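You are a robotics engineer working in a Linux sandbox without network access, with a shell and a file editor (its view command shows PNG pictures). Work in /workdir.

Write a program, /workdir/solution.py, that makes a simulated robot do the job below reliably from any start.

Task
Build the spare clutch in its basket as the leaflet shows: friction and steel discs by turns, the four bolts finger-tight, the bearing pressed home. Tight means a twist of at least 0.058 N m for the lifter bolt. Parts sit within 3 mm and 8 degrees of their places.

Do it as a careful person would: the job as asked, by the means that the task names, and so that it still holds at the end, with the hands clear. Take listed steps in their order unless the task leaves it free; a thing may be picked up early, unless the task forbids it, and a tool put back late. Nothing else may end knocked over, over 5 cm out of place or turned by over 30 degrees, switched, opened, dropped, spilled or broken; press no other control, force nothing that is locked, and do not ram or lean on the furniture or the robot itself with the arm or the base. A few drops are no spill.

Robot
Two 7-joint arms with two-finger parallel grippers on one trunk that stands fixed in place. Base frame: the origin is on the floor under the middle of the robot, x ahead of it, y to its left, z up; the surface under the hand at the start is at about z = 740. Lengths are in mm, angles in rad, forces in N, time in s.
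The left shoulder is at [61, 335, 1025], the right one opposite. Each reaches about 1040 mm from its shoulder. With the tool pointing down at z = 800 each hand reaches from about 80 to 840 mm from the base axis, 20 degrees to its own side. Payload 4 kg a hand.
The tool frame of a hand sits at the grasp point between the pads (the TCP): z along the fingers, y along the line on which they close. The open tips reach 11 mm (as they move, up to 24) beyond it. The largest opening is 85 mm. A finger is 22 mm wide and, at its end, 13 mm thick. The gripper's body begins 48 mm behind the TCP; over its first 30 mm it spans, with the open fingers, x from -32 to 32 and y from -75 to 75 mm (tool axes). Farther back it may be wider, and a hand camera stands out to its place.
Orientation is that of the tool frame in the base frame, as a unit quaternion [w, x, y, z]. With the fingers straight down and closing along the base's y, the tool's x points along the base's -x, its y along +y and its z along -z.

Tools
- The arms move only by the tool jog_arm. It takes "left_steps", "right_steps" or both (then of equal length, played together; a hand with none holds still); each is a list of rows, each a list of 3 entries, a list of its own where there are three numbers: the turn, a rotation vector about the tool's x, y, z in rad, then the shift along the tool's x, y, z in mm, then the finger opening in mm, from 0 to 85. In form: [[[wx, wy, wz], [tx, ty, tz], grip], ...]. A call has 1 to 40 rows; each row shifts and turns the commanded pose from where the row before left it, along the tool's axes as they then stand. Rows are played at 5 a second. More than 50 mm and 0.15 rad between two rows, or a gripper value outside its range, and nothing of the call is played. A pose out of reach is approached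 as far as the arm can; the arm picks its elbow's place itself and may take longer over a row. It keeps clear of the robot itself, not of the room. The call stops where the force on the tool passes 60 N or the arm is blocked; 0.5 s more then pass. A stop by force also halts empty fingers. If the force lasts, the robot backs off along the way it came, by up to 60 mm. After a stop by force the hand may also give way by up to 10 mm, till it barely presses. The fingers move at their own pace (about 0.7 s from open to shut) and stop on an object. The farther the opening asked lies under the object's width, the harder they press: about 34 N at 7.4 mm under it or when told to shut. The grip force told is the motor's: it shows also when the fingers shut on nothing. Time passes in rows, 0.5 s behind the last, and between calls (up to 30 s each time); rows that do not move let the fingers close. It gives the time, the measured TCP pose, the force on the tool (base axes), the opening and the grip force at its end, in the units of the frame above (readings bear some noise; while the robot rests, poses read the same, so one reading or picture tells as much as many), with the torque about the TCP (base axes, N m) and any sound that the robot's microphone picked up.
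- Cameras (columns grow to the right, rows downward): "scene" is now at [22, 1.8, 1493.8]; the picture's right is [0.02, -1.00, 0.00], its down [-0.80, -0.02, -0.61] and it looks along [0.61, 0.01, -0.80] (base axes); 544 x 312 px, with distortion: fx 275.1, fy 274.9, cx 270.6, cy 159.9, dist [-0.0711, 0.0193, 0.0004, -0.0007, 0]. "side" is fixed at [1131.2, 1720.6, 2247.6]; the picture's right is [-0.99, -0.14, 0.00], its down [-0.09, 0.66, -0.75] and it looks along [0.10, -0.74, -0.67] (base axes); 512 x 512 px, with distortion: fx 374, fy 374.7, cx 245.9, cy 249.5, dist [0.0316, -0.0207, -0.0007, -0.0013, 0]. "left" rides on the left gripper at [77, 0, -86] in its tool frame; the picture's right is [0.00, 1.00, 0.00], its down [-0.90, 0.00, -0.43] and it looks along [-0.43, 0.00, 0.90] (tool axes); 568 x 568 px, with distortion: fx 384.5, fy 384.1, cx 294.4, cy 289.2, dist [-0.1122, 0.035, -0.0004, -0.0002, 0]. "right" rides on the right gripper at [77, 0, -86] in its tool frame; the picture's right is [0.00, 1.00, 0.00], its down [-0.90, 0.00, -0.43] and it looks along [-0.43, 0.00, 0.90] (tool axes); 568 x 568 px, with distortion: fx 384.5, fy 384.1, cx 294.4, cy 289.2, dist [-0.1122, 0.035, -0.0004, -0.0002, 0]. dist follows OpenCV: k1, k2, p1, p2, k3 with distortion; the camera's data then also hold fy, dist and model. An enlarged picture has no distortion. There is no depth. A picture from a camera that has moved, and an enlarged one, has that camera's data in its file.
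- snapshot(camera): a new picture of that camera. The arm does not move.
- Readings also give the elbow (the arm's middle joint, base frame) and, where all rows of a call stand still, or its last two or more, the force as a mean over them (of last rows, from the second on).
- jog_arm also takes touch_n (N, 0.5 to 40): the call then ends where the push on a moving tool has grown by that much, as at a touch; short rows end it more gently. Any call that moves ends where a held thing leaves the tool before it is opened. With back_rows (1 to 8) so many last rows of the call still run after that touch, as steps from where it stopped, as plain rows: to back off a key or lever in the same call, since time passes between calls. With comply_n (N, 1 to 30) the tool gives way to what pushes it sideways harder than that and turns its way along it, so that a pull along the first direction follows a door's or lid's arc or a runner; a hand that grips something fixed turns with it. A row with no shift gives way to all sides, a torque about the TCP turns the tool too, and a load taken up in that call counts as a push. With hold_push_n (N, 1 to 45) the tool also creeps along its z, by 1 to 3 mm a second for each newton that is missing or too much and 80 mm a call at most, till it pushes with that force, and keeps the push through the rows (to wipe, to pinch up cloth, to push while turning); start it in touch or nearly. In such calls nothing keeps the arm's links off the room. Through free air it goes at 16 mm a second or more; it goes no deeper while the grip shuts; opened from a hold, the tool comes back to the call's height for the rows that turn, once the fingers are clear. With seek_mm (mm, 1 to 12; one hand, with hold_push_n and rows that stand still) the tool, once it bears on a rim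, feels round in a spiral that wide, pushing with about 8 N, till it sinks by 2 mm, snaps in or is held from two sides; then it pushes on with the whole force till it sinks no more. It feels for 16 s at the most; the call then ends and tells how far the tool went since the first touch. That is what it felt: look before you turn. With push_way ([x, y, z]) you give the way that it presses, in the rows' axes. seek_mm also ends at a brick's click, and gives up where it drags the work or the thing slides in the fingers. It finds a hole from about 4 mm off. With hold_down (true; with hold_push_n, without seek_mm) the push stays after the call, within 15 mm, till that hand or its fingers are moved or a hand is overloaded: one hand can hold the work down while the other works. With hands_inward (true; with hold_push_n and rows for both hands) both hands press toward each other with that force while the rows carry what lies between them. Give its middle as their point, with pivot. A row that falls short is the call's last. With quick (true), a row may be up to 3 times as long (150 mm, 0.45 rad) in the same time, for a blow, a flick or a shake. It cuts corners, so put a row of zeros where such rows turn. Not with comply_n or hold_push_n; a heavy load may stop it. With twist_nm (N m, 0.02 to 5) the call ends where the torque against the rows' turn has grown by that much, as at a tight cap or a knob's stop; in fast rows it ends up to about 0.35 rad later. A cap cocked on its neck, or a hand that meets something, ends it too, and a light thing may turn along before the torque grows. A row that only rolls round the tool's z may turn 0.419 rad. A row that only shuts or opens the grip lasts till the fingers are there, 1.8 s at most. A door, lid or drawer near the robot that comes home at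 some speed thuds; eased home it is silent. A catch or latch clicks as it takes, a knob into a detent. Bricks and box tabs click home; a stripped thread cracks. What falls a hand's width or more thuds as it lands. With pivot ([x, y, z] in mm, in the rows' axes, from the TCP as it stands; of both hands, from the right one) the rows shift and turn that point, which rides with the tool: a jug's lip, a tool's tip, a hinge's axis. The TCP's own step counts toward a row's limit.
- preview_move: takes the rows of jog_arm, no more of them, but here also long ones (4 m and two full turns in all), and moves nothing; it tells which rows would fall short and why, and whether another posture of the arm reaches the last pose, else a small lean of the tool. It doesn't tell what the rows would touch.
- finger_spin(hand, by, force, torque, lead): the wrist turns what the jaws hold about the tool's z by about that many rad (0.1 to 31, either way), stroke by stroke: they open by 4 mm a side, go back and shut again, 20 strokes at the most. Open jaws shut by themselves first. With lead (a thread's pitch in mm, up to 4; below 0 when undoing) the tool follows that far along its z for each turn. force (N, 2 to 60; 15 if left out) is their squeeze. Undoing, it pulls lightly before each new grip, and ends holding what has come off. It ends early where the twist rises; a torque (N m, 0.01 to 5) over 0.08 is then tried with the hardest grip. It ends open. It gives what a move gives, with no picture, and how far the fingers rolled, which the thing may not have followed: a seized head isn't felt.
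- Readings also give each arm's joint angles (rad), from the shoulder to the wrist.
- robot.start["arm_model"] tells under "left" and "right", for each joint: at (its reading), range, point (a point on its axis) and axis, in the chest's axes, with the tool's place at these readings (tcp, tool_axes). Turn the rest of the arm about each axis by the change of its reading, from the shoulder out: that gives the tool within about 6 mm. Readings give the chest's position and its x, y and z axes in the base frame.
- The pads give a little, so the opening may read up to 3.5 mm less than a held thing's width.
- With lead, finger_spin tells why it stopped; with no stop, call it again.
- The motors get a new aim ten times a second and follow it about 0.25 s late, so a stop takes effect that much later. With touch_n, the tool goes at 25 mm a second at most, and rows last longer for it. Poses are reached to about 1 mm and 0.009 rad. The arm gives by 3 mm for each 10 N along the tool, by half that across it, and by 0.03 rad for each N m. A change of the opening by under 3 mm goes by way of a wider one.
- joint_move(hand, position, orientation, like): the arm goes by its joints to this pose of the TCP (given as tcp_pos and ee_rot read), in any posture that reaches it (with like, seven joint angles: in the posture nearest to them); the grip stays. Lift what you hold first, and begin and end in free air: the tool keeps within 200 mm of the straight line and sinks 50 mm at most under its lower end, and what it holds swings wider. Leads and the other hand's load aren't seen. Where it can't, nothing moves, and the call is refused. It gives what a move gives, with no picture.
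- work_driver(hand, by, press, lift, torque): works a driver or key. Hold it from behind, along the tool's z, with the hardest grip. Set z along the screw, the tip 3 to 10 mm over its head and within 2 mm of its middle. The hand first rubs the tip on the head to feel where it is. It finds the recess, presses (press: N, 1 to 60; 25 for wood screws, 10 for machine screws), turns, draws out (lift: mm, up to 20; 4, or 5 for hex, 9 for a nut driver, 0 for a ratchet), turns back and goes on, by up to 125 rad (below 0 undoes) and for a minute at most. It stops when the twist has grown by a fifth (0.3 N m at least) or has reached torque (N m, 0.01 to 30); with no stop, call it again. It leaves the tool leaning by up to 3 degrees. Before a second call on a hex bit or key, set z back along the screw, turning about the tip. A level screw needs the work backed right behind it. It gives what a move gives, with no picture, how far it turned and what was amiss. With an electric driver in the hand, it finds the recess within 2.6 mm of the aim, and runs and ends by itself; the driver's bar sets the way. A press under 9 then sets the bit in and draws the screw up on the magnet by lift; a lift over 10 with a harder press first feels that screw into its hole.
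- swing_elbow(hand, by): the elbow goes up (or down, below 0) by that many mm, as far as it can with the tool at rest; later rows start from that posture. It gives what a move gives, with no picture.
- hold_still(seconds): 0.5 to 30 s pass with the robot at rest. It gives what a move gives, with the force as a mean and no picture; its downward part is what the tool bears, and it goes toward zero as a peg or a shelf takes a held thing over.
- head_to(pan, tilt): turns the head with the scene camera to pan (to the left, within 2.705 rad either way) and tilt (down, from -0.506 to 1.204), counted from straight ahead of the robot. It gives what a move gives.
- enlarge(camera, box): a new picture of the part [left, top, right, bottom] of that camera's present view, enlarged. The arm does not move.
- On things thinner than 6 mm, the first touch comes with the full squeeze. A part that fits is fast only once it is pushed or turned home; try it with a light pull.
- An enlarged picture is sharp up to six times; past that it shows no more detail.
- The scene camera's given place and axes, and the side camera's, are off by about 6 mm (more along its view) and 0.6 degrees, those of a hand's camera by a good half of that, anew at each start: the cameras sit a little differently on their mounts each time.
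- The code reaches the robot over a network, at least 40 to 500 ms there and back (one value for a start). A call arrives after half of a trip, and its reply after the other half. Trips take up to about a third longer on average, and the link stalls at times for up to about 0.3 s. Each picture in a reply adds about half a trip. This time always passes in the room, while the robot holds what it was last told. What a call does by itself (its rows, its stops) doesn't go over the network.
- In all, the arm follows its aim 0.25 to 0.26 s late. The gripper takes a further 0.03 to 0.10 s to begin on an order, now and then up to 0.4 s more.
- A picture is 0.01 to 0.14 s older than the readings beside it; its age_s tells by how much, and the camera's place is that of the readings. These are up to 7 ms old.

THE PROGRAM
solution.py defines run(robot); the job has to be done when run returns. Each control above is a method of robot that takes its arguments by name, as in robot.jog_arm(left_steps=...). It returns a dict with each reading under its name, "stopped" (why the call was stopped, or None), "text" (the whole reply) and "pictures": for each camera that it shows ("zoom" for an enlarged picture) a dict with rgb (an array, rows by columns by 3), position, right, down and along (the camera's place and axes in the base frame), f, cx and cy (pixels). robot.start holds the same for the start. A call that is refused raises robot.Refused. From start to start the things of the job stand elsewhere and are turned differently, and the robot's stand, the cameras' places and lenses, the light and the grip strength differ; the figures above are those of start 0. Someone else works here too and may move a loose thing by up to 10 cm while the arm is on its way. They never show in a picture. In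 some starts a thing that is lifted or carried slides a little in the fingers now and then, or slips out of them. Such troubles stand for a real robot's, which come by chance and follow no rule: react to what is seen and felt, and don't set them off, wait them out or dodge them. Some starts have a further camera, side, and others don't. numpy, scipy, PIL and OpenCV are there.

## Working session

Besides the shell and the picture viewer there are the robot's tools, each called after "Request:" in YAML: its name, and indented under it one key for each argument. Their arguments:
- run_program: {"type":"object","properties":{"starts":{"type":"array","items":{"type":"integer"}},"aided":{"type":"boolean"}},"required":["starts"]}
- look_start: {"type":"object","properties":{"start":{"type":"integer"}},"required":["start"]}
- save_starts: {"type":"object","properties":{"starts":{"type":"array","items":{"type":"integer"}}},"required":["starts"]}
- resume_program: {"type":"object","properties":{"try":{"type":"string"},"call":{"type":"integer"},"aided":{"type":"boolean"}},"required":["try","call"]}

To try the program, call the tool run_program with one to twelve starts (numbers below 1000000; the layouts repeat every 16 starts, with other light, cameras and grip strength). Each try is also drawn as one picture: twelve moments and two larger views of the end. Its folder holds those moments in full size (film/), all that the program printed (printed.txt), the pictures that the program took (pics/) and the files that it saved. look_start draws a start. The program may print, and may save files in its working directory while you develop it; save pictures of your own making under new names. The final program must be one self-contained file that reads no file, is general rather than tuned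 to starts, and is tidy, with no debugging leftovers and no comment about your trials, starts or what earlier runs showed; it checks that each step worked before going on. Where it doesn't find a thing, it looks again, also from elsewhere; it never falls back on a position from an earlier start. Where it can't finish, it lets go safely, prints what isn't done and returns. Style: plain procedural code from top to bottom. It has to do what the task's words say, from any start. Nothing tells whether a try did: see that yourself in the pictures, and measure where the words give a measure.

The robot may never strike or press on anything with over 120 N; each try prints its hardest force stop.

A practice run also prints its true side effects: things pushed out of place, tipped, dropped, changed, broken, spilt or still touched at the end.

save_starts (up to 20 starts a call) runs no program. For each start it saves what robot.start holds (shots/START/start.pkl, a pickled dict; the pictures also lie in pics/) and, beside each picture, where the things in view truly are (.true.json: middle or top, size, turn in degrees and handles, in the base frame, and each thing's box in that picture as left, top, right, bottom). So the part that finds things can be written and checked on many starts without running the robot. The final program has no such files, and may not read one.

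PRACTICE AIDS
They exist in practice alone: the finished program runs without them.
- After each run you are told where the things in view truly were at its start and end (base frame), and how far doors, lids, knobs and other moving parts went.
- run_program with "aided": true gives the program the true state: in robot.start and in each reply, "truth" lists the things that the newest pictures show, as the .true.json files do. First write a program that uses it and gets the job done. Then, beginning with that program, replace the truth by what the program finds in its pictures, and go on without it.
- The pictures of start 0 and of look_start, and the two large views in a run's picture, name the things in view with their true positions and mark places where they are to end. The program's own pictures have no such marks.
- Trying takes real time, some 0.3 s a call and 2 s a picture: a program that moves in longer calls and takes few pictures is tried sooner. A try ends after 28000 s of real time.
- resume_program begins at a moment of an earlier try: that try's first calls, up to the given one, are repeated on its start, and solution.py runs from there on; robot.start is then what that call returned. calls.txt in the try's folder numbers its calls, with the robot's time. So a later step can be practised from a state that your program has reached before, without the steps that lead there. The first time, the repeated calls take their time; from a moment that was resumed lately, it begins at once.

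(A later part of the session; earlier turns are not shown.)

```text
start 40: the program ran to its end; ended at 2707 s after 946 calls; force stops 0; side effects: none; picture: runs/019_start40/film.png
truly, at the start (base frame, mm): four-post plate middle [586.0, -110.0, 760.0], turned -101.0 degrees; friction disc middle [772.0, 394.0, 753.0], turned -68.0 degrees; plain steel disc middle [619.0, 436.0, 749.0], turned -91.0 degrees; friction disc middle [785.0, 245.0, 753.0], turned -62.0 degrees; plain steel disc middle [617.0, 253.0, 753.0], turned -92.0 degrees; friction disc middle [785.0, 100.0, 753.0], turned -56.0 degrees; clutch centre middle [720.0, -85.0, 752.0], turned -85.0 degrees; lifter plate middle [922.0, -230.0, 744.0], turned -77.0 degrees; clutch spring middle [748.0, -345.0, 756.0], turned -151.0 degrees; clutch spring middle [644.0, -420.0, 756.0], turned -59.0 degrees; clutch spring middle [531.0, 49.0, 756.0], turned 141.0 degrees; clutch spring middle [697.0, -222.0, 756.0], turned -148.0 degrees; lifter bolt middle [607.0, -225.0, 751.0], turned 0.0 degrees; lifter bolt middle [751.0, -216.0, 751.0], turned 155.0 degrees; lifter bolt middle [539.0, -275.0, 751.0], turned 17.0 degrees; lifter bolt middle [627.0, -376.0, 751.0], turned 67.0 degrees
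truly, at the end (base frame, mm): four-post plate middle [635.0, 70.0, 798.0], turned -89.0 degrees; friction disc middle [635.0, 70.0, 793.0], turned -90.0 degrees; plain steel disc middle [635.0, 69.0, 791.0], turned -177.0 degrees; friction disc middle [635.0, 70.0, 789.0], turned -44.0 degrees; plain steel disc middle [635.0, 69.0, 787.0], turned -109.0 degrees; friction disc middle [635.0, 70.0, 784.0], turned -45.0 degrees; clutch centre middle [635.0, 70.0, 796.0], turned -90.0 degrees; lifter plate middle [635.0, 69.0, 820.0], turned -89.0 degrees; clutch spring middle [655.0, 51.0, 804.0], turned 17.0 degrees; clutch spring middle [654.0, 89.0, 804.0], turned -121.0 degrees; clutch spring middle [616.0, 89.0, 804.0], turned -170.0 degrees; lifter bolt middle [616.0, 50.0, 828.0], turned 106.0 degrees; lifter bolt middle [654.0, 89.0, 828.0], turned -136.0 degrees; lifter bolt middle [604.0, 73.0, 794.0], turned 154.0 degrees; lifter bolt middle [649.0, -26.0, 747.0], turned 71.0 degrees; orange ball bearing middle [635.0, 69.0, 824.0], turned -77.0 degrees
opped by the harness.
596 Trying again: dropped by the harness.
708 Trying again: dropped by the harness.
758 Trying again: there is no clear way for the right arm.
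851 Trying again: dropped by the harness.
938 Trying again: there is no clear way for the right arm.
1064 Trying again: there is no clear way for the right arm.
1068 Letting go here: there is no clear way for the right arm.
1115 Trying again: there is no clear way for the right arm.
1119 Letting go here: there is no clear way for the right arm.
1168 Trying again: the right hand was stopped as it rose (stopped in row 4 (right hand): the held thing left the tool; the commanded pose is now the measured one).
1210 Trying again: there is no clear way for the right arm.
1258 Trying again: the right hand was stopped as it rose (stopped in row 6 (right hand): the held thing left the tool; the commanded pose is now the measured one).
1334 Trying again: dropped by the harness.
1444 Trying again: dropped by the harness.
1467 Trying again: no hand can get at the bolt.
1507 Trying again: no hand can get at the bolt.
1546 Trying again: no hand can get at the bolt.
1584 Trying again: no hand can get at the bolt.
1623 Trying again: no hand can get at the bolt.
1660 Trying again: no hand can get at the bolt.
1699 Trying again: no hand can get at the bolt.
1738 Trying again: no hand can get at the bolt.
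1777 Trying again: no hand can get at the bolt.
1814 Trying again: no hand can get at the bolt.
1852 Trying again: no hand can get at the bolt.
1889 Trying again: no hand can get at the bolt.
1925 Trying again: no hand can get at the bolt.
2005 Trying again: the right arm was stopped on its way (stopped (right hand): the held thing left the tool; the commanded pose is now the measured one).
2099 Trying again: dropped by the harness.
2125 Trying again: no hand can get at the bolt.
2164 Trying again: no hand can get at the bolt.
2204 Trying again: no hand can get at the bolt.
2241 Trying again: no hand can get at the bolt.
2278 Trying again: no hand can get at the bolt.
2314 Trying again: no hand can get at the bolt.
2351 Trying again: no hand can get at the bolt.
2389 Trying again: no hand can get at the bolt.
2427 Trying again: no hand can get at the bolt.
2465 Trying again: no hand can get at the bolt.
2502 Trying again: no hand can get at the bolt.
2540 Trying again: no hand can get at the bolt.
2579 Trying again: no hand can get at the bolt.
2657 Trying again: dropped by the harness.
2702 The clutch is built.

start 41: the program ran to its end; ended at 1619 s after 746 calls; force stops 0; side effects: none; picture: runs/019_start41/film.png
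truly, at the start (base frame, mm): four-post plate middle [414.0, -99.0, 760.0], turned 179.0 degrees; friction disc middle [608.0, 404.0, 753.0], turned -69.0 degrees; plain steel disc middle [415.0, 390.0, 753.0], turned -90.0 degrees; friction disc middle [585.0, 245.0, 753.0], turned -62.0 degrees; plain steel disc middle [423.0, 237.0, 753.0], turned -85.0 degrees; friction disc middle [585.0, 100.0, 753.0], turned -56.0 degrees; clutch centre middle [585.0, -106.0, 752.0], turned 75.0 degrees; lifter plate middle [578.0, -426.0, 744.0], turned -136.0 degrees; clutch spring middle [468.0, -210.0, 756.0], turned -163.0 degrees; clutch spring middle [411.0, -274.0, 756.0], turned 12.0 degrees; clutch spring middle [378.0, -403.0, 756.0], turned -75.0 degrees; clutch spring middle [693.0, -266.0, 756.0], turned -116.0 degrees; lifter bolt middle [353.0, -227.0, 751.0], turned -50.0 degrees; lifter bolt middle [341.0, -275.0, 751.0], turned -48.0 degrees; lifter bolt middle [535.0, -331.0, 751.0], turned -26.0 degrees; lifter bolt middle [427.0, -240.0, 751.0], turned -20.0 degrees
truly, at the end (base frame, mm): four-post plate middle [435.0, 70.0, 798.0], turned -178.0 degrees; friction disc middle [435.0, 70.0, 793.0], turned -134.0 degrees; plain steel disc middle [435.0, 70.0, 791.0], turned -89.0 degrees; friction disc middle [436.0, 70.0, 784.0], turned -45.0 degrees; plain steel disc middle [435.0, 70.0, 787.0], turned -99.0 degrees; friction disc middle [435.0, 70.0, 789.0], turned -45.0 degrees; clutch centre middle [435.0, 70.0, 796.0], turned 92.0 degrees; lifter plate middle [435.0, 70.0, 820.0], turned -87.0 degrees; clutch spring middle [415.0, 88.0, 804.0], turned -152.0 degrees; clutch spring middle [453.0, 90.0, 804.0], turned 117.0 degrees; clutch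 spring middle [417.0, 49.0, 804.0], turned -57.0 degrees; clutch spring middle [455.0, 51.0, 804.0], turned 61.0 degrees; lifter bolt middle [454.0, 89.0, 828.0], turned -15.0 degrees; lifter bolt middle [417.0, 50.0, 827.0], turned 75.0 degrees; lifter bolt middle [455.0, 51.0, 828.0], turned 63.0 degrees; lifter bolt middle [415.0, 88.0, 828.0], turned 69.0 degrees
140 Trying again: the right hand was stopped as it rose (stopped in row 6 (right hand): the held thing left the tool; the commanded pose is now the measured one).
210 Trying again: the fingers hold 11 mm instead of 15 mm.
500 Trying again: dropped by the harness.
576 Trying again: dropped by the harness.
606 Trying again: dropped by the harness.
692 Trying again: the right arm does not reach.
697 Letting go here: the right arm was stopped on its way (stopped (right hand): the held thing left the tool; the commanded pose is now the measured one).
724 Trying again: the fingers have met something.
854 Trying again: dropped by the harness.
940 Trying again: dropped by the harness.
973 Trying again: dropped by the harness.
1084 Trying again: dropped by the harness.
1165 Trying again: the right arm was stopped on its way (stopped (right hand): the held thing left the tool; the commanded pose is now the measured one).
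1280 Trying again: dropped by the harness.
1355 Trying again: dropped by the harness.
1607 Stopped: no bearing is to be seen. Not done: bearing pressed home.

start 42: the program ran to its end; ended at 2152 s after 888 calls; force stops 0; side effects: none; picture: runs/019_start42/film.png
truly, at the start (base frame, mm): four-post plate middle [353.0, -110.0, 760.0], turned -87.0 degrees; friction disc middle [497.0, 422.0, 751.0], turned -63.0 degrees; plain steel disc middle [285.0, 403.0, 753.0], turned -86.0 degrees; friction disc middle [485.0, 245.0, 753.0], turned -62.0 degrees; plain steel disc middle [313.0, 219.0, 753.0], turned -89.0 degrees; friction disc middle [485.0, 100.0, 753.0], turned -56.0 degrees; clutch centre middle [488.0, -103.0, 752.0], turned -1.0 degrees; lifter plate middle [636.0, -212.0, 744.0], turned 146.0 degrees; clutch spring middle [250.0, -227.0, 756.0], turned -98.0 degrees; clutch spring middle [570.0, -251.0, 756.0], turned 9.0 degrees; clutch spring middle [287.0, -370.0, 756.0], turned 127.0 degrees; clutch spring middle [235.0, 94.0, 756.0], turned 152.0 degrees; lifter bolt middle [351.0, -292.0, 751.0], turned 124.0 degrees; lifter bolt middle [359.0, -241.0, 751.0], turned -139.0 degrees; lifter bolt middle [315.0, -221.0, 751.0], turned 48.0 degrees; orange ball bearing middle [418.0, -238.0, 744.0], turned -67.0 degrees
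truly, at the end (base frame, mm): four-post plate middle [335.0, 70.0, 798.0], turned -89.0 degrees; friction disc middle [336.0, 70.0, 793.0], turned -135.0 degrees; plain steel disc middle [335.0, 70.0, 791.0], turned -143.0 degrees; friction disc middle [336.0, 70.0, 789.0], turned -135.0 degrees; plain steel disc middle [336.0, 70.0, 787.0], turned -87.0 degrees; friction disc middle [335.0, 69.0, 784.0], turned -45.0 degrees; clutch centre middle [335.0, 70.0, 796.0], turned 2.0 degrees; lifter plate middle [336.0, 70.0, 820.0], turned -179.0 degrees; clutch spring middle [354.0, 90.0, 804.0], turned -134.0 degrees; clutch spring middle [315.0, 89.0, 804.0], turned 59.0 degrees; clutch spring middle [317.0, 51.0, 804.0], turned -27.0 degrees; clutch spring middle [214.0, 25.0, 749.0], turned -125.0 degrees; lifter bolt middle [317.0, 51.0, 828.0], turned 131.0 degrees; lifter bolt middle [354.0, 89.0, 828.0], turned -58.0 degrees; lifter bolt middle [316.0, 89.0, 828.0], turned -61.0 degrees; lifter bolt middle [355.0, 51.0, 827.0], turned 48.0 degrees
431 Trying again: the clutch centre is not where it was.
509 Trying again: dropped by the harness.
582 Trying again: there is no clear way for the right arm.
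686 Trying again: there is no clear way for the right arm.
724 Trying again: dropped by the harness.
762 Trying again: dropped by the harness.
865 Trying again: there is no clear way for the right arm.
916 Trying again: there is no clear way for the right arm.
968 Trying again: there is no clear way for the right arm.
1019 Trying again: there is no clear way for the right arm.
1072 Trying again: there is no clear way for the right arm.
1127 Trying again: there is no clear way for the right arm.
1156 Trying again: there is no clear way for the right arm.
1212 Trying again: there is no clear way for the right arm.
1526 Trying again: the right hand was stopped as it rose (stopped in row 6 (right hand): the held thing left the tool; the commanded pose is now the measured one).
1614 Trying again: dropped by the harness.
1730 Trying again: dropped by the harness.
1901 Trying again: dropped by the harness.
1938 Trying again: the right arm was stopped on its way (stopped (right hand): the held thing left the tool; the commanded pose is now the measured one).
1983 Trying again: there is no clear way for the right arm.
1988 Letting go here: there is no clear way for the right arm.
2039 Trying again: the right arm was stopped on its way (stopped (right hand): the held thing left the tool; the commanded pose is now the measured one).
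2143 Trying again: dropped by the harness.
2148 The clutch is built.

start 43: the program ran to its end; ended at 2377 s after 803 calls; force stops 0; side effects: none; picture: runs/019_start43/film.png
truly, at the start (base frame, mm): four-post plate middle [477.0, -106.0, 760.0], turned -77.0 degrees; friction disc middle [661.0, 388.0, 753.0], turned -69.0 degrees; plain steel disc middle [459.0, 388.0, 753.0], turned -86.0 degrees; friction disc middle [635.0, 245.0, 753.0], turned -62.0 degrees; plain steel disc middle [471.0, 234.0, 753.0], turned -88.0 degrees; friction disc middle [635.0, 100.0, 753.0], turned -56.0 degrees; clutch centre middle [625.0, -83.0, 752.0], turned -102.0 degrees; lifter plate middle [633.0, -216.0, 744.0], turned -85.0 degrees; clutch spring middle [573.0, -189.0, 756.0], turned -40.0 degrees; clutch spring middle [570.0, -425.0, 756.0], turned -27.0 degrees; clutch spring middle [552.0, -269.0, 756.0], turned 79.0 degrees; clutch spring middle [633.0, -300.0, 756.0], turned 132.0 degrees; lifter bolt middle [507.0, -201.0, 751.0], turned -72.0 degrees; lifter bolt middle [415.0, -400.0, 751.0], turned -42.0 degrees; lifter bolt middle [617.0, -430.0, 751.0], turned -49.0 degrees; lifter bolt middle [427.0, -202.0, 751.0], turned 142.0 degrees
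truly, at the end (base frame, mm): four-post plate middle [485.0, 70.0, 798.0], turned -89.0 degrees; friction disc middle [485.0, 70.0, 793.0], turned 179.0 degrees; plain steel disc middle [485.0, 71.0, 791.0], turned -104.0 degrees; friction disc middle [485.0, 69.0, 789.0], turned -45.0 degrees; plain steel disc middle [486.0, 70.0, 787.0], turned 152.0 degrees; friction disc middle [485.0, 70.0, 784.0], turned -46.0 degrees; clutch centre middle [485.0, 70.0, 796.0], turned -90.0 degrees; lifter plate middle [485.0, 70.0, 820.0], turned -90.0 degrees; clutch spring middle [505.0, 89.0, 804.0], turned -80.0 degrees; clutch spring middle [467.0, 50.0, 804.0], turned 115.0 degrees; clutch spring middle [466.0, 89.0, 804.0], turned -95.0 degrees; lifter bolt middle [489.0, 46.0, 799.0], turned 110.0 degrees; lifter bolt middle [466.0, 51.0, 828.0], turned -11.0 degrees; lifter bolt middle [466.0, 89.0, 828.0], turned -30.0 degrees; lifter bolt middle [504.0, 89.0, 828.0], turned 119.0 degrees; orange ball bearing middle [485.0, 70.0, 825.0], turned 74.0 degrees
168 Trying again: dropped by the harness.
272 Trying again: dropped by the harness.
396 Trying again: dropped by the harness.
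563 Trying again: dropped by the harness.
672 Trying again: dropped by the harness.
802 Trying again: dropped by the harness.
908 Trying again: dropped by the harness.
952 Trying again: dropped by the harness.
1053 Trying again: dropped by the harness.
1092 Trying again: there is no clear way for the right arm.
1095 Letting go here: there is no clear way for the right arm.
1190 Trying again: dropped by the harness.
1231 Trying again: dropped by the harness.
1258 Trying again: no hand can get at the bolt.
1396 Trying again: dropped by the harness.
1483 Trying again: dropped by the harness.
1558 Trying again: no hand can get at the bolt.
1602 Trying again: no hand can get at the bolt.
1813 Trying again: no hand can get at the bolt.
1849 Trying again: no hand can get at the bolt.
1892 Trying again: no hand can get at the bolt.
1937 Trying again: no hand can get at the bolt.
1980 Trying again: no hand can get at the bolt.
2021 Trying again: no hand can get at the bolt.
2065 Trying again: no hand can get at the bolt.
2106 Trying again: no hand can get at the bolt.
2147 Trying again: no hand can get at the bolt.
2191 Trying again: no hand can get at the bolt.
2234 Trying again: no hand can get at the bolt.
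2276 Trying again: no hand can get at the bolt.
2367 Trying again: dropped by the harness.
2373 The clutch is built.

start 44: the program ran to its end; ended at 864 s after 346 calls; force stops 0; side effects: none; picture: runs/019_start44/film.png
truly, at the start (base frame, mm): four-post plate middle [496.0, -165.0, 760.0], turned -99.0 degrees; friction disc middle [673.0, 335.0, 751.0], turned -68.0 degrees; plain steel disc middle [524.0, 273.0, 753.0], turned -89.0 degrees; friction disc middle [685.0, 145.0, 753.0], turned -62.0 degrees; plain steel disc middle [516.0, 136.0, 753.0], turned -90.0 degrees; friction disc middle [685.0, 0.0, 753.0], turned -56.0 degrees; clutch centre middle [662.0, -193.0, 752.0], turned -89.0 degrees; lifter plate middle [709.0, -436.0, 744.0], turned -144.0 degrees; clutch spring middle [520.0, -305.0, 756.0], turned 18.0 degrees; clutch spring middle [488.0, -459.0, 756.0], turned -171.0 degrees; clutch spring middle [758.0, -270.0, 756.0], turned -109.0 degrees; clutch spring middle [614.0, -502.0, 756.0], turned -149.0 degrees; lifter bolt middle [579.0, -243.0, 751.0], turned 174.0 degrees; lifter bolt middle [470.0, -272.0, 751.0], turned -164.0 degrees; lifter bolt middle [599.0, -366.0, 751.0], turned -171.0 degrees; lifter bolt middle [595.0, -415.0, 757.0], turned -90.0 degrees
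truly, at the end (base frame, mm): four-post plate middle [535.0, -30.0, 798.0], turned -86.0 degrees; friction disc middle [535.0, -30.0, 789.0], turned -89.0 degrees; plain steel disc middle [534.0, -30.0, 791.0], turned -86.0 degrees; friction disc middle [535.0, -30.0, 793.0], turned -44.0 degrees; plain steel disc middle [535.0, -30.0, 787.0], turned -88.0 degrees; friction disc middle [535.0, -30.0, 784.0], turned -44.0 degrees; clutch centre middle [613.0, -95.0, 772.0], turned -91.0 degrees; lifter plate middle [709.0, -436.0, 744.0], turned -144.0 degrees; clutch spring middle [552.0, -9.0, 799.0], turned 120.0 degrees; lifter bolt middle [579.0, -243.0, 751.0], turned 174.0 degrees; lifter bolt middle [470.0, -272.0, 751.0], turned -164.0 degrees; lifter bolt middle [599.0, -366.0, 751.0], turned -171.0 degrees; orange ball bearing middle [714.0, -334.0, 744.0], turned -122.0 degrees; clutch leaflet middle [874.0, -30.0, 873.0], turned -90.0 degrees
from elsewhere: there is no clear way for the left arm.
864 Looking from elsewhere: there is no clear way for the left arm.
864 Looking from elsewhere: there is no clear way for the left arm.
864 Looking from elsewhere: there is no clear way for the left arm.
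864 A place was not seen: the left camera cannot be brought there.
864 Looking from elsewhere: there is no clear way for the left arm.
864 Looking from elsewhere: there is no clear way for the left arm.
864 Looking from elsewhere: there is no clear way for the left arm.
864 Looking from elsewhere: there is no clear way for the left arm.
864 A place was not seen: the left camera cannot be brought there.
864 Looking from elsewhere: there is no clear way for the left arm.
864 Looking from elsewhere: there is no clear way for the left arm.
864 Looking from elsewhere: there is no clear way for the left arm.
864 Looking from elsewhere: there is no clear way for the left arm.
864 A place was not seen: the right camera cannot be brought there.
864 Looking from elsewhere: there is no clear way for the left arm.
864 Looking from elsewhere: there is no clear way for the left arm.
864 Looking from elsewhere: there is no clear way for the left arm.
864 Looking from elsewhere: there is no clear way for the left arm.
864 A place was not seen: the right camera cannot be brought there.
864 Looking from elsewhere: there is no clear way for the left arm.
864 Looking from elsewhere: there is no clear way for the left arm.
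864 Looking from elsewhere: there is no clear way for the left arm.
864 Looking from elsewhere: there is no clear way for the left arm.
864 A place was not seen: the right camera cannot be brought there.
864 Looking from elsewhere: there is no clear way for the left arm.
864 Looking from elsewhere: there is no clear way for the left arm.
864 Looking from elsewhere: there is no clear way for the left arm.
864 Looking from elsewhere: there is no clear way for the left arm.
864 A place was not seen: the right camera cannot be brought there.
864 Looking from elsewhere: there is no clear way for the left arm.
864 Looking from elsewhere: there is no clear way for the left arm.
864 Looking from elsewhere: there is no clear way for the left arm.
864 Looking from elsewhere: there is no clear way for the left arm.
864 Stopped: the left camera cannot be brought there. Not done: lifter plate set, bolts set, bolts tight, bearing pressed home.
864 The hand is not back at rest: there is no clear way for the left arm.

start 45: the program ran to its end; ended at 3558 s after 1048 calls; force stops 0; side effects: none; picture: runs/019_start45/film.png
truly, at the start (base frame, mm): four-post plate middle [473.0, -112.0, 760.0], turned 15.0 degrees; friction disc middle [700.0, 395.0, 753.0], turned -68.0 degrees; plain steel disc middle [514.0, 388.0, 753.0], turned -82.0 degrees; friction disc middle [685.0, 245.0, 753.0], turned -62.0 degrees; plain steel disc middle [522.0, 249.0, 753.0], turned -87.0 degrees; friction disc middle [685.0, 100.0, 753.0], turned -56.0 degrees; clutch centre middle [691.0, -73.0, 752.0], turned -103.0 degrees; lifter plate middle [687.0, -261.0, 744.0], turned 20.0 degrees; clutch spring middle [481.0, -254.0, 756.0], turned 151.0 degrees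; clutch spring middle [575.0, -209.0, 756.0], turned 165.0 degrees; clutch spring middle [501.0, -213.0, 756.0], turned -66.0 degrees; clutch spring middle [582.0, -440.0, 756.0], turned 30.0 degrees; lifter bolt middle [519.0, -410.0, 751.0], turned -53.0 degrees; lifter bolt middle [457.0, -360.0, 751.0], turned 177.0 degrees; lifter bolt middle [616.0, -287.0, 751.0], turned 115.0 degrees; lifter bolt middle [685.0, -182.0, 751.0], turned 36.0 degrees
truly, at the end (base frame, mm): four-post plate middle [535.0, 70.0, 798.0], turned 2.0 degrees; friction disc middle [535.0, 70.0, 793.0], turned -134.0 degrees; plain steel disc middle [536.0, 69.0, 791.0], turned -141.0 degrees; friction disc middle [536.0, 70.0, 784.0], turned -45.0 degrees; plain steel disc middle [535.0, 70.0, 787.0], turned -146.0 degrees; friction disc middle [535.0, 69.0, 789.0], turned -45.0 degrees; clutch centre middle [535.0, 70.0, 796.0], turned -88.0 degrees; lifter plate middle [535.0, 70.0, 819.0], turned -178.0 degrees; clutch spring middle [516.0, 89.0, 804.0], turned -176.0 degrees; clutch spring middle [507.0, 72.0, 803.0], turned -150.0 degrees; clutch spring middle [533.0, 42.0, 803.0], turned -21.0 degrees; clutch spring middle [618.0, -157.0, 749.0], turned 19.0 degrees; lifter bolt middle [555.0, 52.0, 828.0], turned 16.0 degrees; lifter bolt middle [516.0, 89.0, 828.0], turned -146.0 degrees; lifter bolt middle [542.0, 0.0, 755.0], turned -140.0 degrees; lifter bolt middle [554.0, 90.0, 827.0], turned 46.0 degrees
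pring.
1193 Trying again: no hand can get at the spring.
1227 Trying again: no hand can get at the spring.
1263 Trying again: no hand can get at the spring.
1338 Trying again: dropped by the harness.
1428 Trying again: dropped by the harness.
1455 Trying again: no hand can get at the spring.
1490 Trying again: no hand can get at the spring.
1524 Trying again: no hand can get at the spring.
1559 Trying again: no hand can get at the spring.
1594 Trying again: no hand can get at the spring.
1628 Trying again: no hand can get at the spring.
1663 Trying again: no hand can get at the spring.
1698 Trying again: no hand can get at the spring.
1732 Trying again: no hand can get at the spring.
1766 Trying again: no hand can get at the spring.
1802 Trying again: no hand can get at the spring.
1836 Trying again: no hand can get at the spring.
1871 Trying again: no hand can get at the spring.
1951 Trying again: dropped by the harness.
1977 Trying again: no hand can get at the spring.
2010 Trying again: no hand can get at the spring.
2044 Trying again: no hand can get at the spring.
2078 Trying again: no hand can get at the spring.
2112 Trying again: no hand can get at the spring.
2145 Trying again: no hand can get at the spring.
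2180 Trying again: no hand can get at the spring.
2215 Trying again: no hand can get at the spring.
2249 Trying again: no hand can get at the spring.
2283 Trying again: no hand can get at the spring.
2318 Trying again: no hand can get at the spring.
2352 Trying again: no hand can get at the spring.
2386 Trying again: no hand can get at the spring.
2472 Trying again: dropped by the harness.
2576 Trying again: dropped by the harness.
2614 Trying again: dropped by the harness.
2705 Trying again: dropped by the harness.
2732 Trying again: no hand can get at the bolt.
2769 Trying again: no hand can get at the bolt.
2808 Trying again: no hand can get at the bolt.
2845 Trying again: no hand can get at the bolt.
2883 Trying again: no hand can get at the bolt.
2922 Trying again: no hand can get at the bolt.
2960 Trying again: no hand can get at the bolt.
2997 Trying again: no hand can get at the bolt.
3035 Trying again: no hand can get at the bolt.
3076 Trying again: no hand can get at the bolt.
3129 Trying again: no hand can get at the bolt.
3182 Trying again: no hand can get at the bolt.
3228 Trying again: no hand can get at the bolt.
3328 Trying again: the right arm does not reach.
3453 Trying again: dropped by the harness.
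3552 The clutch is built.
```

```bash
cd /workdir; for s in 32 33 34 35 38 40 41 42 43 44 45; do echo "== $s $(grep -h 'SLANT\|SUBSET' runs/019_start$s/log.txt | tr '\n' ' ') $(tail -1 runs/019_start$s/log.txt)"; awk '/^DROP/{d=$2" "$3} /^ASTRAY/{if(!a)a=$3} /^PRINT Trying/{n++} /^RESULT/{printf "%s:%s %s n%d %s | ", substr($2,1,3), d?substr(d,index(d," ")+1):"-", a, n, $3=="ok"?$4:"FAIL"; d="";a="";n=0}' runs/019_start$s/log.txt; echo; done
```

```text
== 32 SUBSET 2 1 SLANT GRIPS  END 1955.4 None cpu 377.007133601
PLA:hover  n1 36 | FRI:near11 OK n1 99 | STE:hover  n1 44 | FRI:near35 OK n1 98 | STE:near13 OK n1 98 | FRI:near4 OK n1 84 | CEN:near35 OK n1 93 | SPR:near57 OK n1 99 | SPR:pick  n1 73 | SPR:mid  n1 71 | SPR:hover  n1 35 | LIF:near32 OK n1 102 | BOL:near13 OK n1 81 | BOL:pick  n1 73 | BOL:mid  n1 94 | BOL:near42 MISS n6 363 | BEA:hover WRONG n1 FAIL | 
== 33 SUBSET 2 1  END 2770.2 None cpu 741.670322249
PLA:near66 OK n1 109 | FRI:near65 OK n1 122 | STE:hover  n1 41 | FRI:-  n1 73 | STE:near38 OK n2 158 | FRI:near47 OK n1 104 | CEN:hover  n1 96 | SPR:near31 OK n1 90 | SPR:near32 WRONG n14 FAIL | SPR:near66 OK n14 FAIL | SPR:near34 OK n14 FAIL | LIF:hover  n1 44 | BOL:hover  n1 37 | BOL:pick  n1 72 | BOL:pick  n1 78 | BOL:hover  n1 39 | BEA:pick  n2 121 | 
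== 34 SUBSET 2 1  END 1999.8 None cpu 317.895876069
PLA:near22 OK n1 90 | FRI:mid OK n1 107 | STE:near22 OK n1 110 | FRI:near29 OK n1 105 | STE:pick  n1 86 | FRI:mid OK n1 117 | CEN:hover  n1 40 | SPR:hover  n1 40 | SPR:near54 OK n2 151 | SPR:hover  n1 39 | SPR:mid  n2 100 | LIF:mid  n1 81 | BOL:near54 OK n1 98 | BOL:near48 MISS n2 178 | BOL:mid  n2 108 | BOL:-  n3 371 | BEA:hover  n1 38 | 
== 35 SUBSET 2 0 SLANT GRIPS  END 2562.1 None cpu 637.217712628
PLA:near32  n1 92 | FRI:-  n0 39 | STE:-  n0 48 | FRI:near66 OK n1 108 | STE:near15  n1 42 | FRI:near51 OK n1 108 | CEN:hover  n1 41 | SPR:pick  n1 72 | SPR:mid  n1 82 | SPR:near38 OK n2 154 | SPR:near64 OK n1 156 | LIF:near32 OK n1 141 | BOL:near59 OK n1 98 | BOL:near25 MISS n14 FAIL | BOL:mid  n1 87 | BOL:near30 MISS n12 FAIL | BEA:hover  n1 40 | 
== 38 SUBSET 2 1 SLANT GRIPS  END 3562.8 None cpu 1254.435235742
PLA:hover  n1 38 | FRI:near68 OK n1 165 | STE:mid OK n1 109 | FRI:near70 OK n1 91 | STE:pick  n1 81 | FRI:hover OK n1 86 | CEN:near62  n1 32 | SPR:near14 OK n2 199 | SPR:mid  n1 110 | SPR:-  n1 94 | SPR:near39 OK n1 143 | LIF:hover OK n1 88 | BOL:- OK n14 FAIL | BOL:near15 MISS n14 FAIL | BOL:near55 MISS n2 143 | BOL:hover OK n14 FAIL | BEA:near52 WRONG n1 FAIL | 
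== 40 SUBSET 1 0  END 2707.3 None cpu 761.403197621
PLA:-  n0 43 | FRI:hover OK n1 114 | STE:-  n0 43 | FRI:near5  n1 40 | STE:near14  n1 45 | FRI:near6 OK n1 93 | CEN:-  n0 61 | SPR:pick OK n1 110 | SPR:near10 OK n2 143 | SPR:mid  n1 83 | SPR:- OK n1 128 | LIF:-  n5 271 | BOL:near50 OK n1 106 | BOL:near30 MISS n14 FAIL | BOL:-  n1 102 | BOL:near32 MISS n14 FAIL | BEA:pick  n1 84 | 
== 41 SUBSET 0 1  END 1619.3 None cpu 266.935687156
PLA:-  n1 70 | FRI:-  n1 76 | STE:-  n0 39 | FRI:-  n0 42 | STE:-  n0 43 | FRI:-  n0 39 | CEN:-  n0 41 | SPR:pick  n1 77 | SPR:hover  n1 34 | SPR:pick  n1 74 | SPR:-  n2 171 | LIF:hover OK n1 82 | BOL:hover  n1 37 | BOL:pick  n1 107 | BOL:near44 OK n2 197 | BOL:pick  n1 76 | BEA:near60 OK n1 FAIL | 
== 42 SUBSET 0 0  END 2151.8 None cpu 396.276267649
PLA:-  n0 47 | FRI:-  n0 51 | STE:-  n0 50 | FRI:-  n0 48 | STE:-  n0 48 | FRI:-  n0 46 | CEN:-  n1 67 | SPR:near69 OK n2 188 | SPR:hover  n2 61 | SPR:pick  n1 90 | SPR:- OK n8 FAIL | LIF:-  n1 97 | BOL:mid OK n1 117 | BOL:mid OK n1 163 | BOL:hover  n1 49 | BOL:-  n3 202 | BEA:hover  n1 40 | 
== 43 SUBSET 1 0  END 2377.2 None cpu 605.0209407
PLA:near25  n1 103 | FRI:near62 OK n1 124 | STE:near26 OK n1 116 | FRI:-  n0 50 | STE:near12 OK n1 107 | FRI:mid OK n1 128 | CEN:near11 OK n1 107 | SPR:hover  n1 43 | SPR:near30 OK n1 104 | SPR:hover  n1 41 | SPR:-  n1 93 | LIF:hover  n1 44 | BOL:near69 MISS n2 163 | BOL:mid  n1 86 | BOL:hover  n1 44 | BOL:- MISS n14 FAIL | BEA:hover  n1 55 | 
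== 44 SUBSET 2 0  END 864.0 None cpu 287.213847004
PLA:-  n0 41 | FRI:-  n0 41 | STE:-  n0 48 | FRI:mid WRONG n2 282 | STE:-  n0 44 | FRI:pick OK n1 121 | CEN:-  n1 36 | SPR:near8 OK n1 FAIL | SPR:-  n0 FAIL | SPR:-  n0 FAIL | SPR:-  n0 FAIL | LIF:-  n0 FAIL | 
== 45 SUBSET 1 0 SLANT GRIPS  END 3557.4 None cpu 1005.972937799
PLA:pick  n1 87 | FRI:-  n1 96 | STE:near38 OK n1 117 | FRI:-  n0 47 | STE:near42 OK n2 168 | FRI:pick  n1 87 | CEN:-  n0 45 | SPR:near39 OK n14 FAIL | SPR:pick  n1 95 | SPR:hover OK n14 FAIL | SPR:near41 OK n14 FAIL | LIF:near34 OK n1 117 | BOL:hover  n1 43 | BOL:pick  n1 86 | BOL:near46 MISS n14 FAIL | BOL:-  n1 121 | BEA:near60 OK n1 155 | 
```

Request:
save_starts:
  starts: [37,44,42,40]

```text
shots/37: start.pkl, pics/000_scene.true.json, pics/000_right.true.json, pics/000_left.true.json, pics/000_side.true.json
shots/44: start.pkl, pics/000_scene.true.json, pics/000_right.true.json, pics/000_left.true.json, pics/000_side.true.json
shots/42: start.pkl, pics/000_scene.true.json, pics/000_right.true.json, pics/000_left.true.json, pics/000_side.true.json
shots/40: start.pkl, pics/000_scene.true.json, pics/000_right.true.json, pics/000_left.true.json, pics/000_side.true.json
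```

```bash
cd /workdir; cat runs/019_start37/log.txt | head -20; cat tools/dbg.py tools/lg.sh; grep -n "^== call\|PRINT\|TROUBLE\|DROP\|ASTRAY" runs/019_start44/log.txt | head -50 | cut -c1-200
```

```text
  locate_basket -> (541.0 80.0 740.0 h0.0 l0.0)
== call 0 t0 cpu3 calibrate 
  TROUBLE in travel there is no clear way for the right arm
PRINT Looking from elsewhere: there is no clear way for the right arm.
  TROUBLE in travel there is no clear way for the right arm
PRINT Looking from elsewhere: there is no clear way for the right arm.
  TROUBLE in travel there is no clear way for the right arm
PRINT Looking from elsewhere: there is no clear way for the right arm.
  TROUBLE in travel there is no clear way for the right arm
PRINT Looking from elsewhere: there is no clear way for the right arm.
  TROUBLE in look the left camera cannot be brought there
PRINT Stopped: the left camera cannot be brought there. Not done: basket found, four-post plate set, discs stacked, clutch centre set, springs set, lifter plate set, bolts set, bolts tight, bearing pressed home.
  TROUBLE in travel there is no clear way for the right arm
PRINT The hand is not back at rest: there is no clear way for the right arm.
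END 0.0 None cpu 4.385232026
import sys, glob, pickle, numpy as np, cv2, types
def load(extra=''):
    src=''.join(open(f).read() for f in sorted(glob.glob('/workdir/src/[1-8]*.py')))
    open('/workdir/out/cur.py','w').write(src+extra)
    sys.path.insert(0,'/workdir/out')
    import cur; cur.state.setdefault('mount',{}); return cur
def L(f): return pickle.load(open(f,'rb'))
def draw(m,view,items,zoom=1.0,text='',crop=None):
    im=np.clip(view['image']-25,0,255).astype(np.uint8)[:,:,::-1]
    im=(im*(0.6+0.4*view['clear'][...,None])).astype(np.uint8)
    im=np.ascontiguousarray(cv2.resize(im,None,fx=zoom,fy=zoom,interpolation=cv2.INTER_CUBIC))
    allp=[]
    for shape,pose in items:
        P,uv,n,sc=m.outline_in(view,shape,m.inverse(m.camera_of(view))@pose)
        allp.append(uv)
        for u in (uv+0.5)*zoom-0.5: cv2.circle(im,(int(u[0]*16),int(u[1]*16)),int(16*0.8),(0,255,0),-1,cv2.LINE_AA,4)
    if crop and allp and len(np.vstack(allp)):
        u=np.vstack(allp)*zoom; c=(u.min(0)+u.max(0))/2; r=(u.max(0)-u.min(0)).max()*0.62
        M=np.array([[crop/2/r,0,crop/2-c[0]*crop/2/r],[0,crop/2/r,crop/2-c[1]*crop/2/r]])
        im=cv2.warpAffine(im,M,(crop,crop),flags=cv2.INTER_AREA)
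    cv2.putText(im,text,(3,14),0,0.45,(0,255,255),1)
    return im
def sheet(ims,name,cols=3,size=None):
    if size: ims=[cv2.resize(i,(size,size),interpolation=cv2.INTER_AREA) for i in ims]
    ims=list(ims)
    while len(ims)%cols: ims.append(np.zeros_like(ims[0]))
    cv2.imwrite('/workdir/out/'+name+'.png',np.vstack([np.hstack(ims[i:i+cols]) for i in range(0,len(ims),cols)]))
np.set_printoptions(precision=2,suppress=True,linewidth=170)

def fit_dims(m,builder,dims,free,groups,reaches,shared=(),verbose=True):
    """groups: list of dict(views, place(x,view,shared)->in_camera, spread). dims dict; free names."""
    from scipy.spatial import cKDTree
    dims=dict(dims); X=[np.zeros(len(g['spread'])) for g in groups]; ns=len(shared); xs=np.zeros(ns); nd=len(free)
    N=nd+ns+sum(len(x) for x in X); d0=np.array([dims[k] for k in free])
    for reach in reaches:
        sh=builder(**dims); alt=[builder(**{**dims,k:dims[k]+0.25}) for k in free]
        rows=[];off=nd+ns; sup=[]
        for g,x in zip(groups,X):
            for v in g['views']:
                T=g['place'](x,v,xs); P,uv,n,sc=m.outline_in(v,sh,T)
                if len(P)<12: continue
                miss,w=m.nearest_edges(v,uv,n,max(reach*sc,2.0)); J=np.zeros((len(P),N))
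                for k,a in enumerate(alt):
                    P2,uv2,n2,_=m.outline_in(v,a,T); d,i=cKDTree(np.c_[P2,n2**2,n2[:,0]*n2[:,1]]).query(np.c_[P,n**2,n[:,0]*n[:,1]])
                    J[:,k]=np.where(d<1.6,((uv2[i]-uv)*n).sum(1)/0.25,0); J[np.abs(J[:,k])<0.15*sc,k]=0
                for k in range(ns):
                    e=np.eye(ns)[k]*shared[k]*1e-3; J[:,nd+k]=((m.pixels(v,m.moved(g['place'](x,v,xs+e),P))-uv)*n).sum(1)/e[k]
                for k in range(len(x)):
                    e=np.eye(len(x))[k]*g['spread'][k]*1e-3; J[:,off+k]=((m.pixels(v,m.moved(g['place'](x+e,v,xs),P))-uv)*n).sum(1)/e[k]
                tol=max(reach/2.5,0.8/sc)
                rows.append(np.c_[J/sc,miss/sc,w,np.full(len(w),tol)]); sup.append(np.mean(w*np.exp(-.25*(miss/sc/tol)**2)))
            off+=len(x)
        A=np.vstack(rows); J=A[:,:N]; miss,w,tol=A[:,N:].T
        sp=np.r_[np.full(nd,2.),shared,np.concatenate([g['spread'] for g in groups])]
        cur=np.r_[np.array([dims[k] for k in free])-d0,xs,np.concatenate(X)]
        step=np.zeros(N)
        for wd in (2,1,1,1):
            t=w/(1+((miss-J@step)/(wd*tol))**2)**2/(8*tol**2)
            H=J.T*t@J+np.diag(1/sp**2); step=np.linalg.solve(H,J.T*t@miss-cur/sp**2)
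        for k,name in enumerate(free): dims[name]+=step[k]
        xs=xs+step[nd:nd+ns]; off=nd+ns
        for i,x in enumerate(X): X[i]=x+step[off:off+len(x)]; off+=len(x)
    sd=np.sqrt(np.diag(np.linalg.inv(H)))
    if verbose: print(' '.join('%s=%.2f(%.2f)'%(k,dims[k],s) for k,s in zip(free,sd)),'support',np.round(np.percentile(sup,[0,50,100]),2))
    return dims,X,xs,sd

def loads(m,f):
    K={k:getattr(m,k) for k in 'BASKET PLATE FRICTION STEEL CENTRE CORE SPRING LIFTER BOLT BEARING'.split()}
    class U(pickle.Unpickler):
        def persistent_load(s,k): return K.get(k)
    return U(open(f,'rb')).load()
def loadv(m,f):
    """view from a dev pkl (+png); sets the state as it then was"""
    d=loads(m,f); p=dict(d['pic']); p['rgb']=cv2.imread(f[:-4]+'.png')[:,:,::-1]
    if 'state' in d: m.state.update(d['state'])
    else: m.state['mount']=dict(d['mount']); m.state['bench']=d['bench']; m.state['bias']={h:np.zeros(3) for h in m.HANDS}
    v=m.view_of(p,d['hand']); v['tool'],v['opening']=d['tool'],d['opening']; v['told']=m.shift(*m.state['bias'][d['hand']])@v['told']; m.mask_fingers(v)
    v['d']=d; v['f']=f
    return v
def V(m,run,n): return loadv(m,'/workdir/runs/%s/v%03d.pkl'%(run,n))
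def baked(m,f):
    """view with the mount baked into told"""
    v=loadv(m,f); v['told']=m.camera_of(v); v['hand']=None; return v
def ps(m,P): return '(%.1f %.1f %.1f h%.1f l%.1f)'%(*P[:3,3],m.heading(P) if P[2,2]>0 else m.heading(P@m.DOWN),min(m.lean(P),180-m.lean(P)))
#!/bin/sh
# lg.sh run fromcall tocall
awk -v a=$2 -v b=$3 '{ if ($1 ~ /^[0-9]+$/) n=$1; if ($1=="==") n=$3+0.5; if (n>=a && n<=b) print }' /workdir/runs/$1/log.txt | grep -v "likeness" | sed 's/stopped in row/row/; s/the force on the tool changed by as much as was asked/touch/; s/ (left hand)//; s/ (right hand)//; s/^  *//' | cut -c1-${4:-190}
2:== call 0 t0 cpu3 calibrate 
30:== call 21 t59 cpu10 calibrate 
59:== call 42 t122 cpu19 install PLATE
96:== call 63 t163 cpu22 install FRICTION
133:== call 84 t205 cpu30 install STEEL
171:== call 106 t253 cpu38 install FRICTION
195:DROP FRICTION mid (597.1 -9.9 854.2 h-172 l0.0)
196:PRINT Trying again: dropped by the harness.
213:ASTRAY FRICTION WRONG [41, 42] (596.7 50.7 772.0 h56.6 l32.6) []
259:ASTRAY FRICTION OK [50, 51] (536.0 -31.0 791.8 h179.5 l4.6) [([-1.0, -0.0, 51.0], 5)]
270:  TROUBLE in pick the fingers hold 5 mm instead of 15 mm
271:PRINT Trying again: the fingers hold 5 mm instead of 15 mm.
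288:ASTRAY FRICTION OK [55, 56] (535.9 -29.6 792.2 h179.7 l4.6) [([-1.0, 2.0, 51.0], 4)]
323:ASTRAY FRICTION OK [61, 62] (535.9 -30.3 791.5 h-179.9 l3.8) [([-1.0, 1.0, 50.0], 4)]
351:== call 212 t534 cpu111 install STEEL
388:== call 233 t579 cpu120 install FRICTION
413:DROP FRICTION pick (556.2 86.3 827.8 h65 l24.3)
414:PRINT Trying again: dropped by the harness.
431:ASTRAY FRICTION OK [76, 77] None []
475:== call 284 t707 cpu151 install CENTRE
497:  TROUBLE in travel the right arm was stopped on its way (stopped (right hand): the held thing left the tool; the commanded pose is now the measured one)
498:PRINT Trying again: the right arm was stopped on its way (stopped (right hand): the held thing left the tool; the commanded pose is now the measured one).
508:== call 301 t742 cpu155 install SPRING
533:DROP SPRING near8 (553.8 -18.4 879.6 h150 l0.2)
534:PRINT Trying again: dropped by the harness.
551:ASTRAY SPRING OK [94, 95] (532.7 -43.6 809.9 h61.1 l90.4) [([3.0, 2.0, 67.0], 90)]
580:  TROUBLE in travel there is no clear way for the left arm
581:PRINT Looking from elsewhere: there is no clear way for the left arm.
582:  TROUBLE in travel there is no clear way for the left arm
583:PRINT Looking from elsewhere: there is no clear way for the left arm.
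584:  TROUBLE in travel there is no clear way for the left arm
585:PRINT Looking from elsewhere: there is no clear way for the left arm.
586:  TROUBLE in travel there is no clear way for the left arm
587:PRINT Looking from elsewhere: there is no clear way for the left arm.
588:  TROUBLE in look the left camera cannot be brought there
590:== call 346 t864 cpu176 install SPRING
591:  TROUBLE in travel there is no clear way for the left arm
592:PRINT Looking from elsewhere: there is no clear way for the left arm.
593:  TROUBLE in travel there is no clear way for the left arm
594:PRINT Looking from elsewhere: there is no clear way for the left arm.
595:  TROUBLE in travel there is no clear way for the left arm
596:PRINT Looking from elsewhere: there is no clear way for the left arm.
597:  TROUBLE in travel there is no clear way for the left arm
598:PRINT Looking from elsewhere: there is no clear way for the left arm.
599:  TROUBLE in look the right camera cannot be brought there
600:PRINT A place was not seen: the right camera cannot be brought there.
601:  TROUBLE in travel there is no clear way for the left arm
602:PRINT Looking from elsewhere: there is no clear way for the left arm.
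603:  TROUBLE in travel there is no clear way for the left arm
604:PRINT Looking from elsewhere: there is no clear way for the left arm.
```

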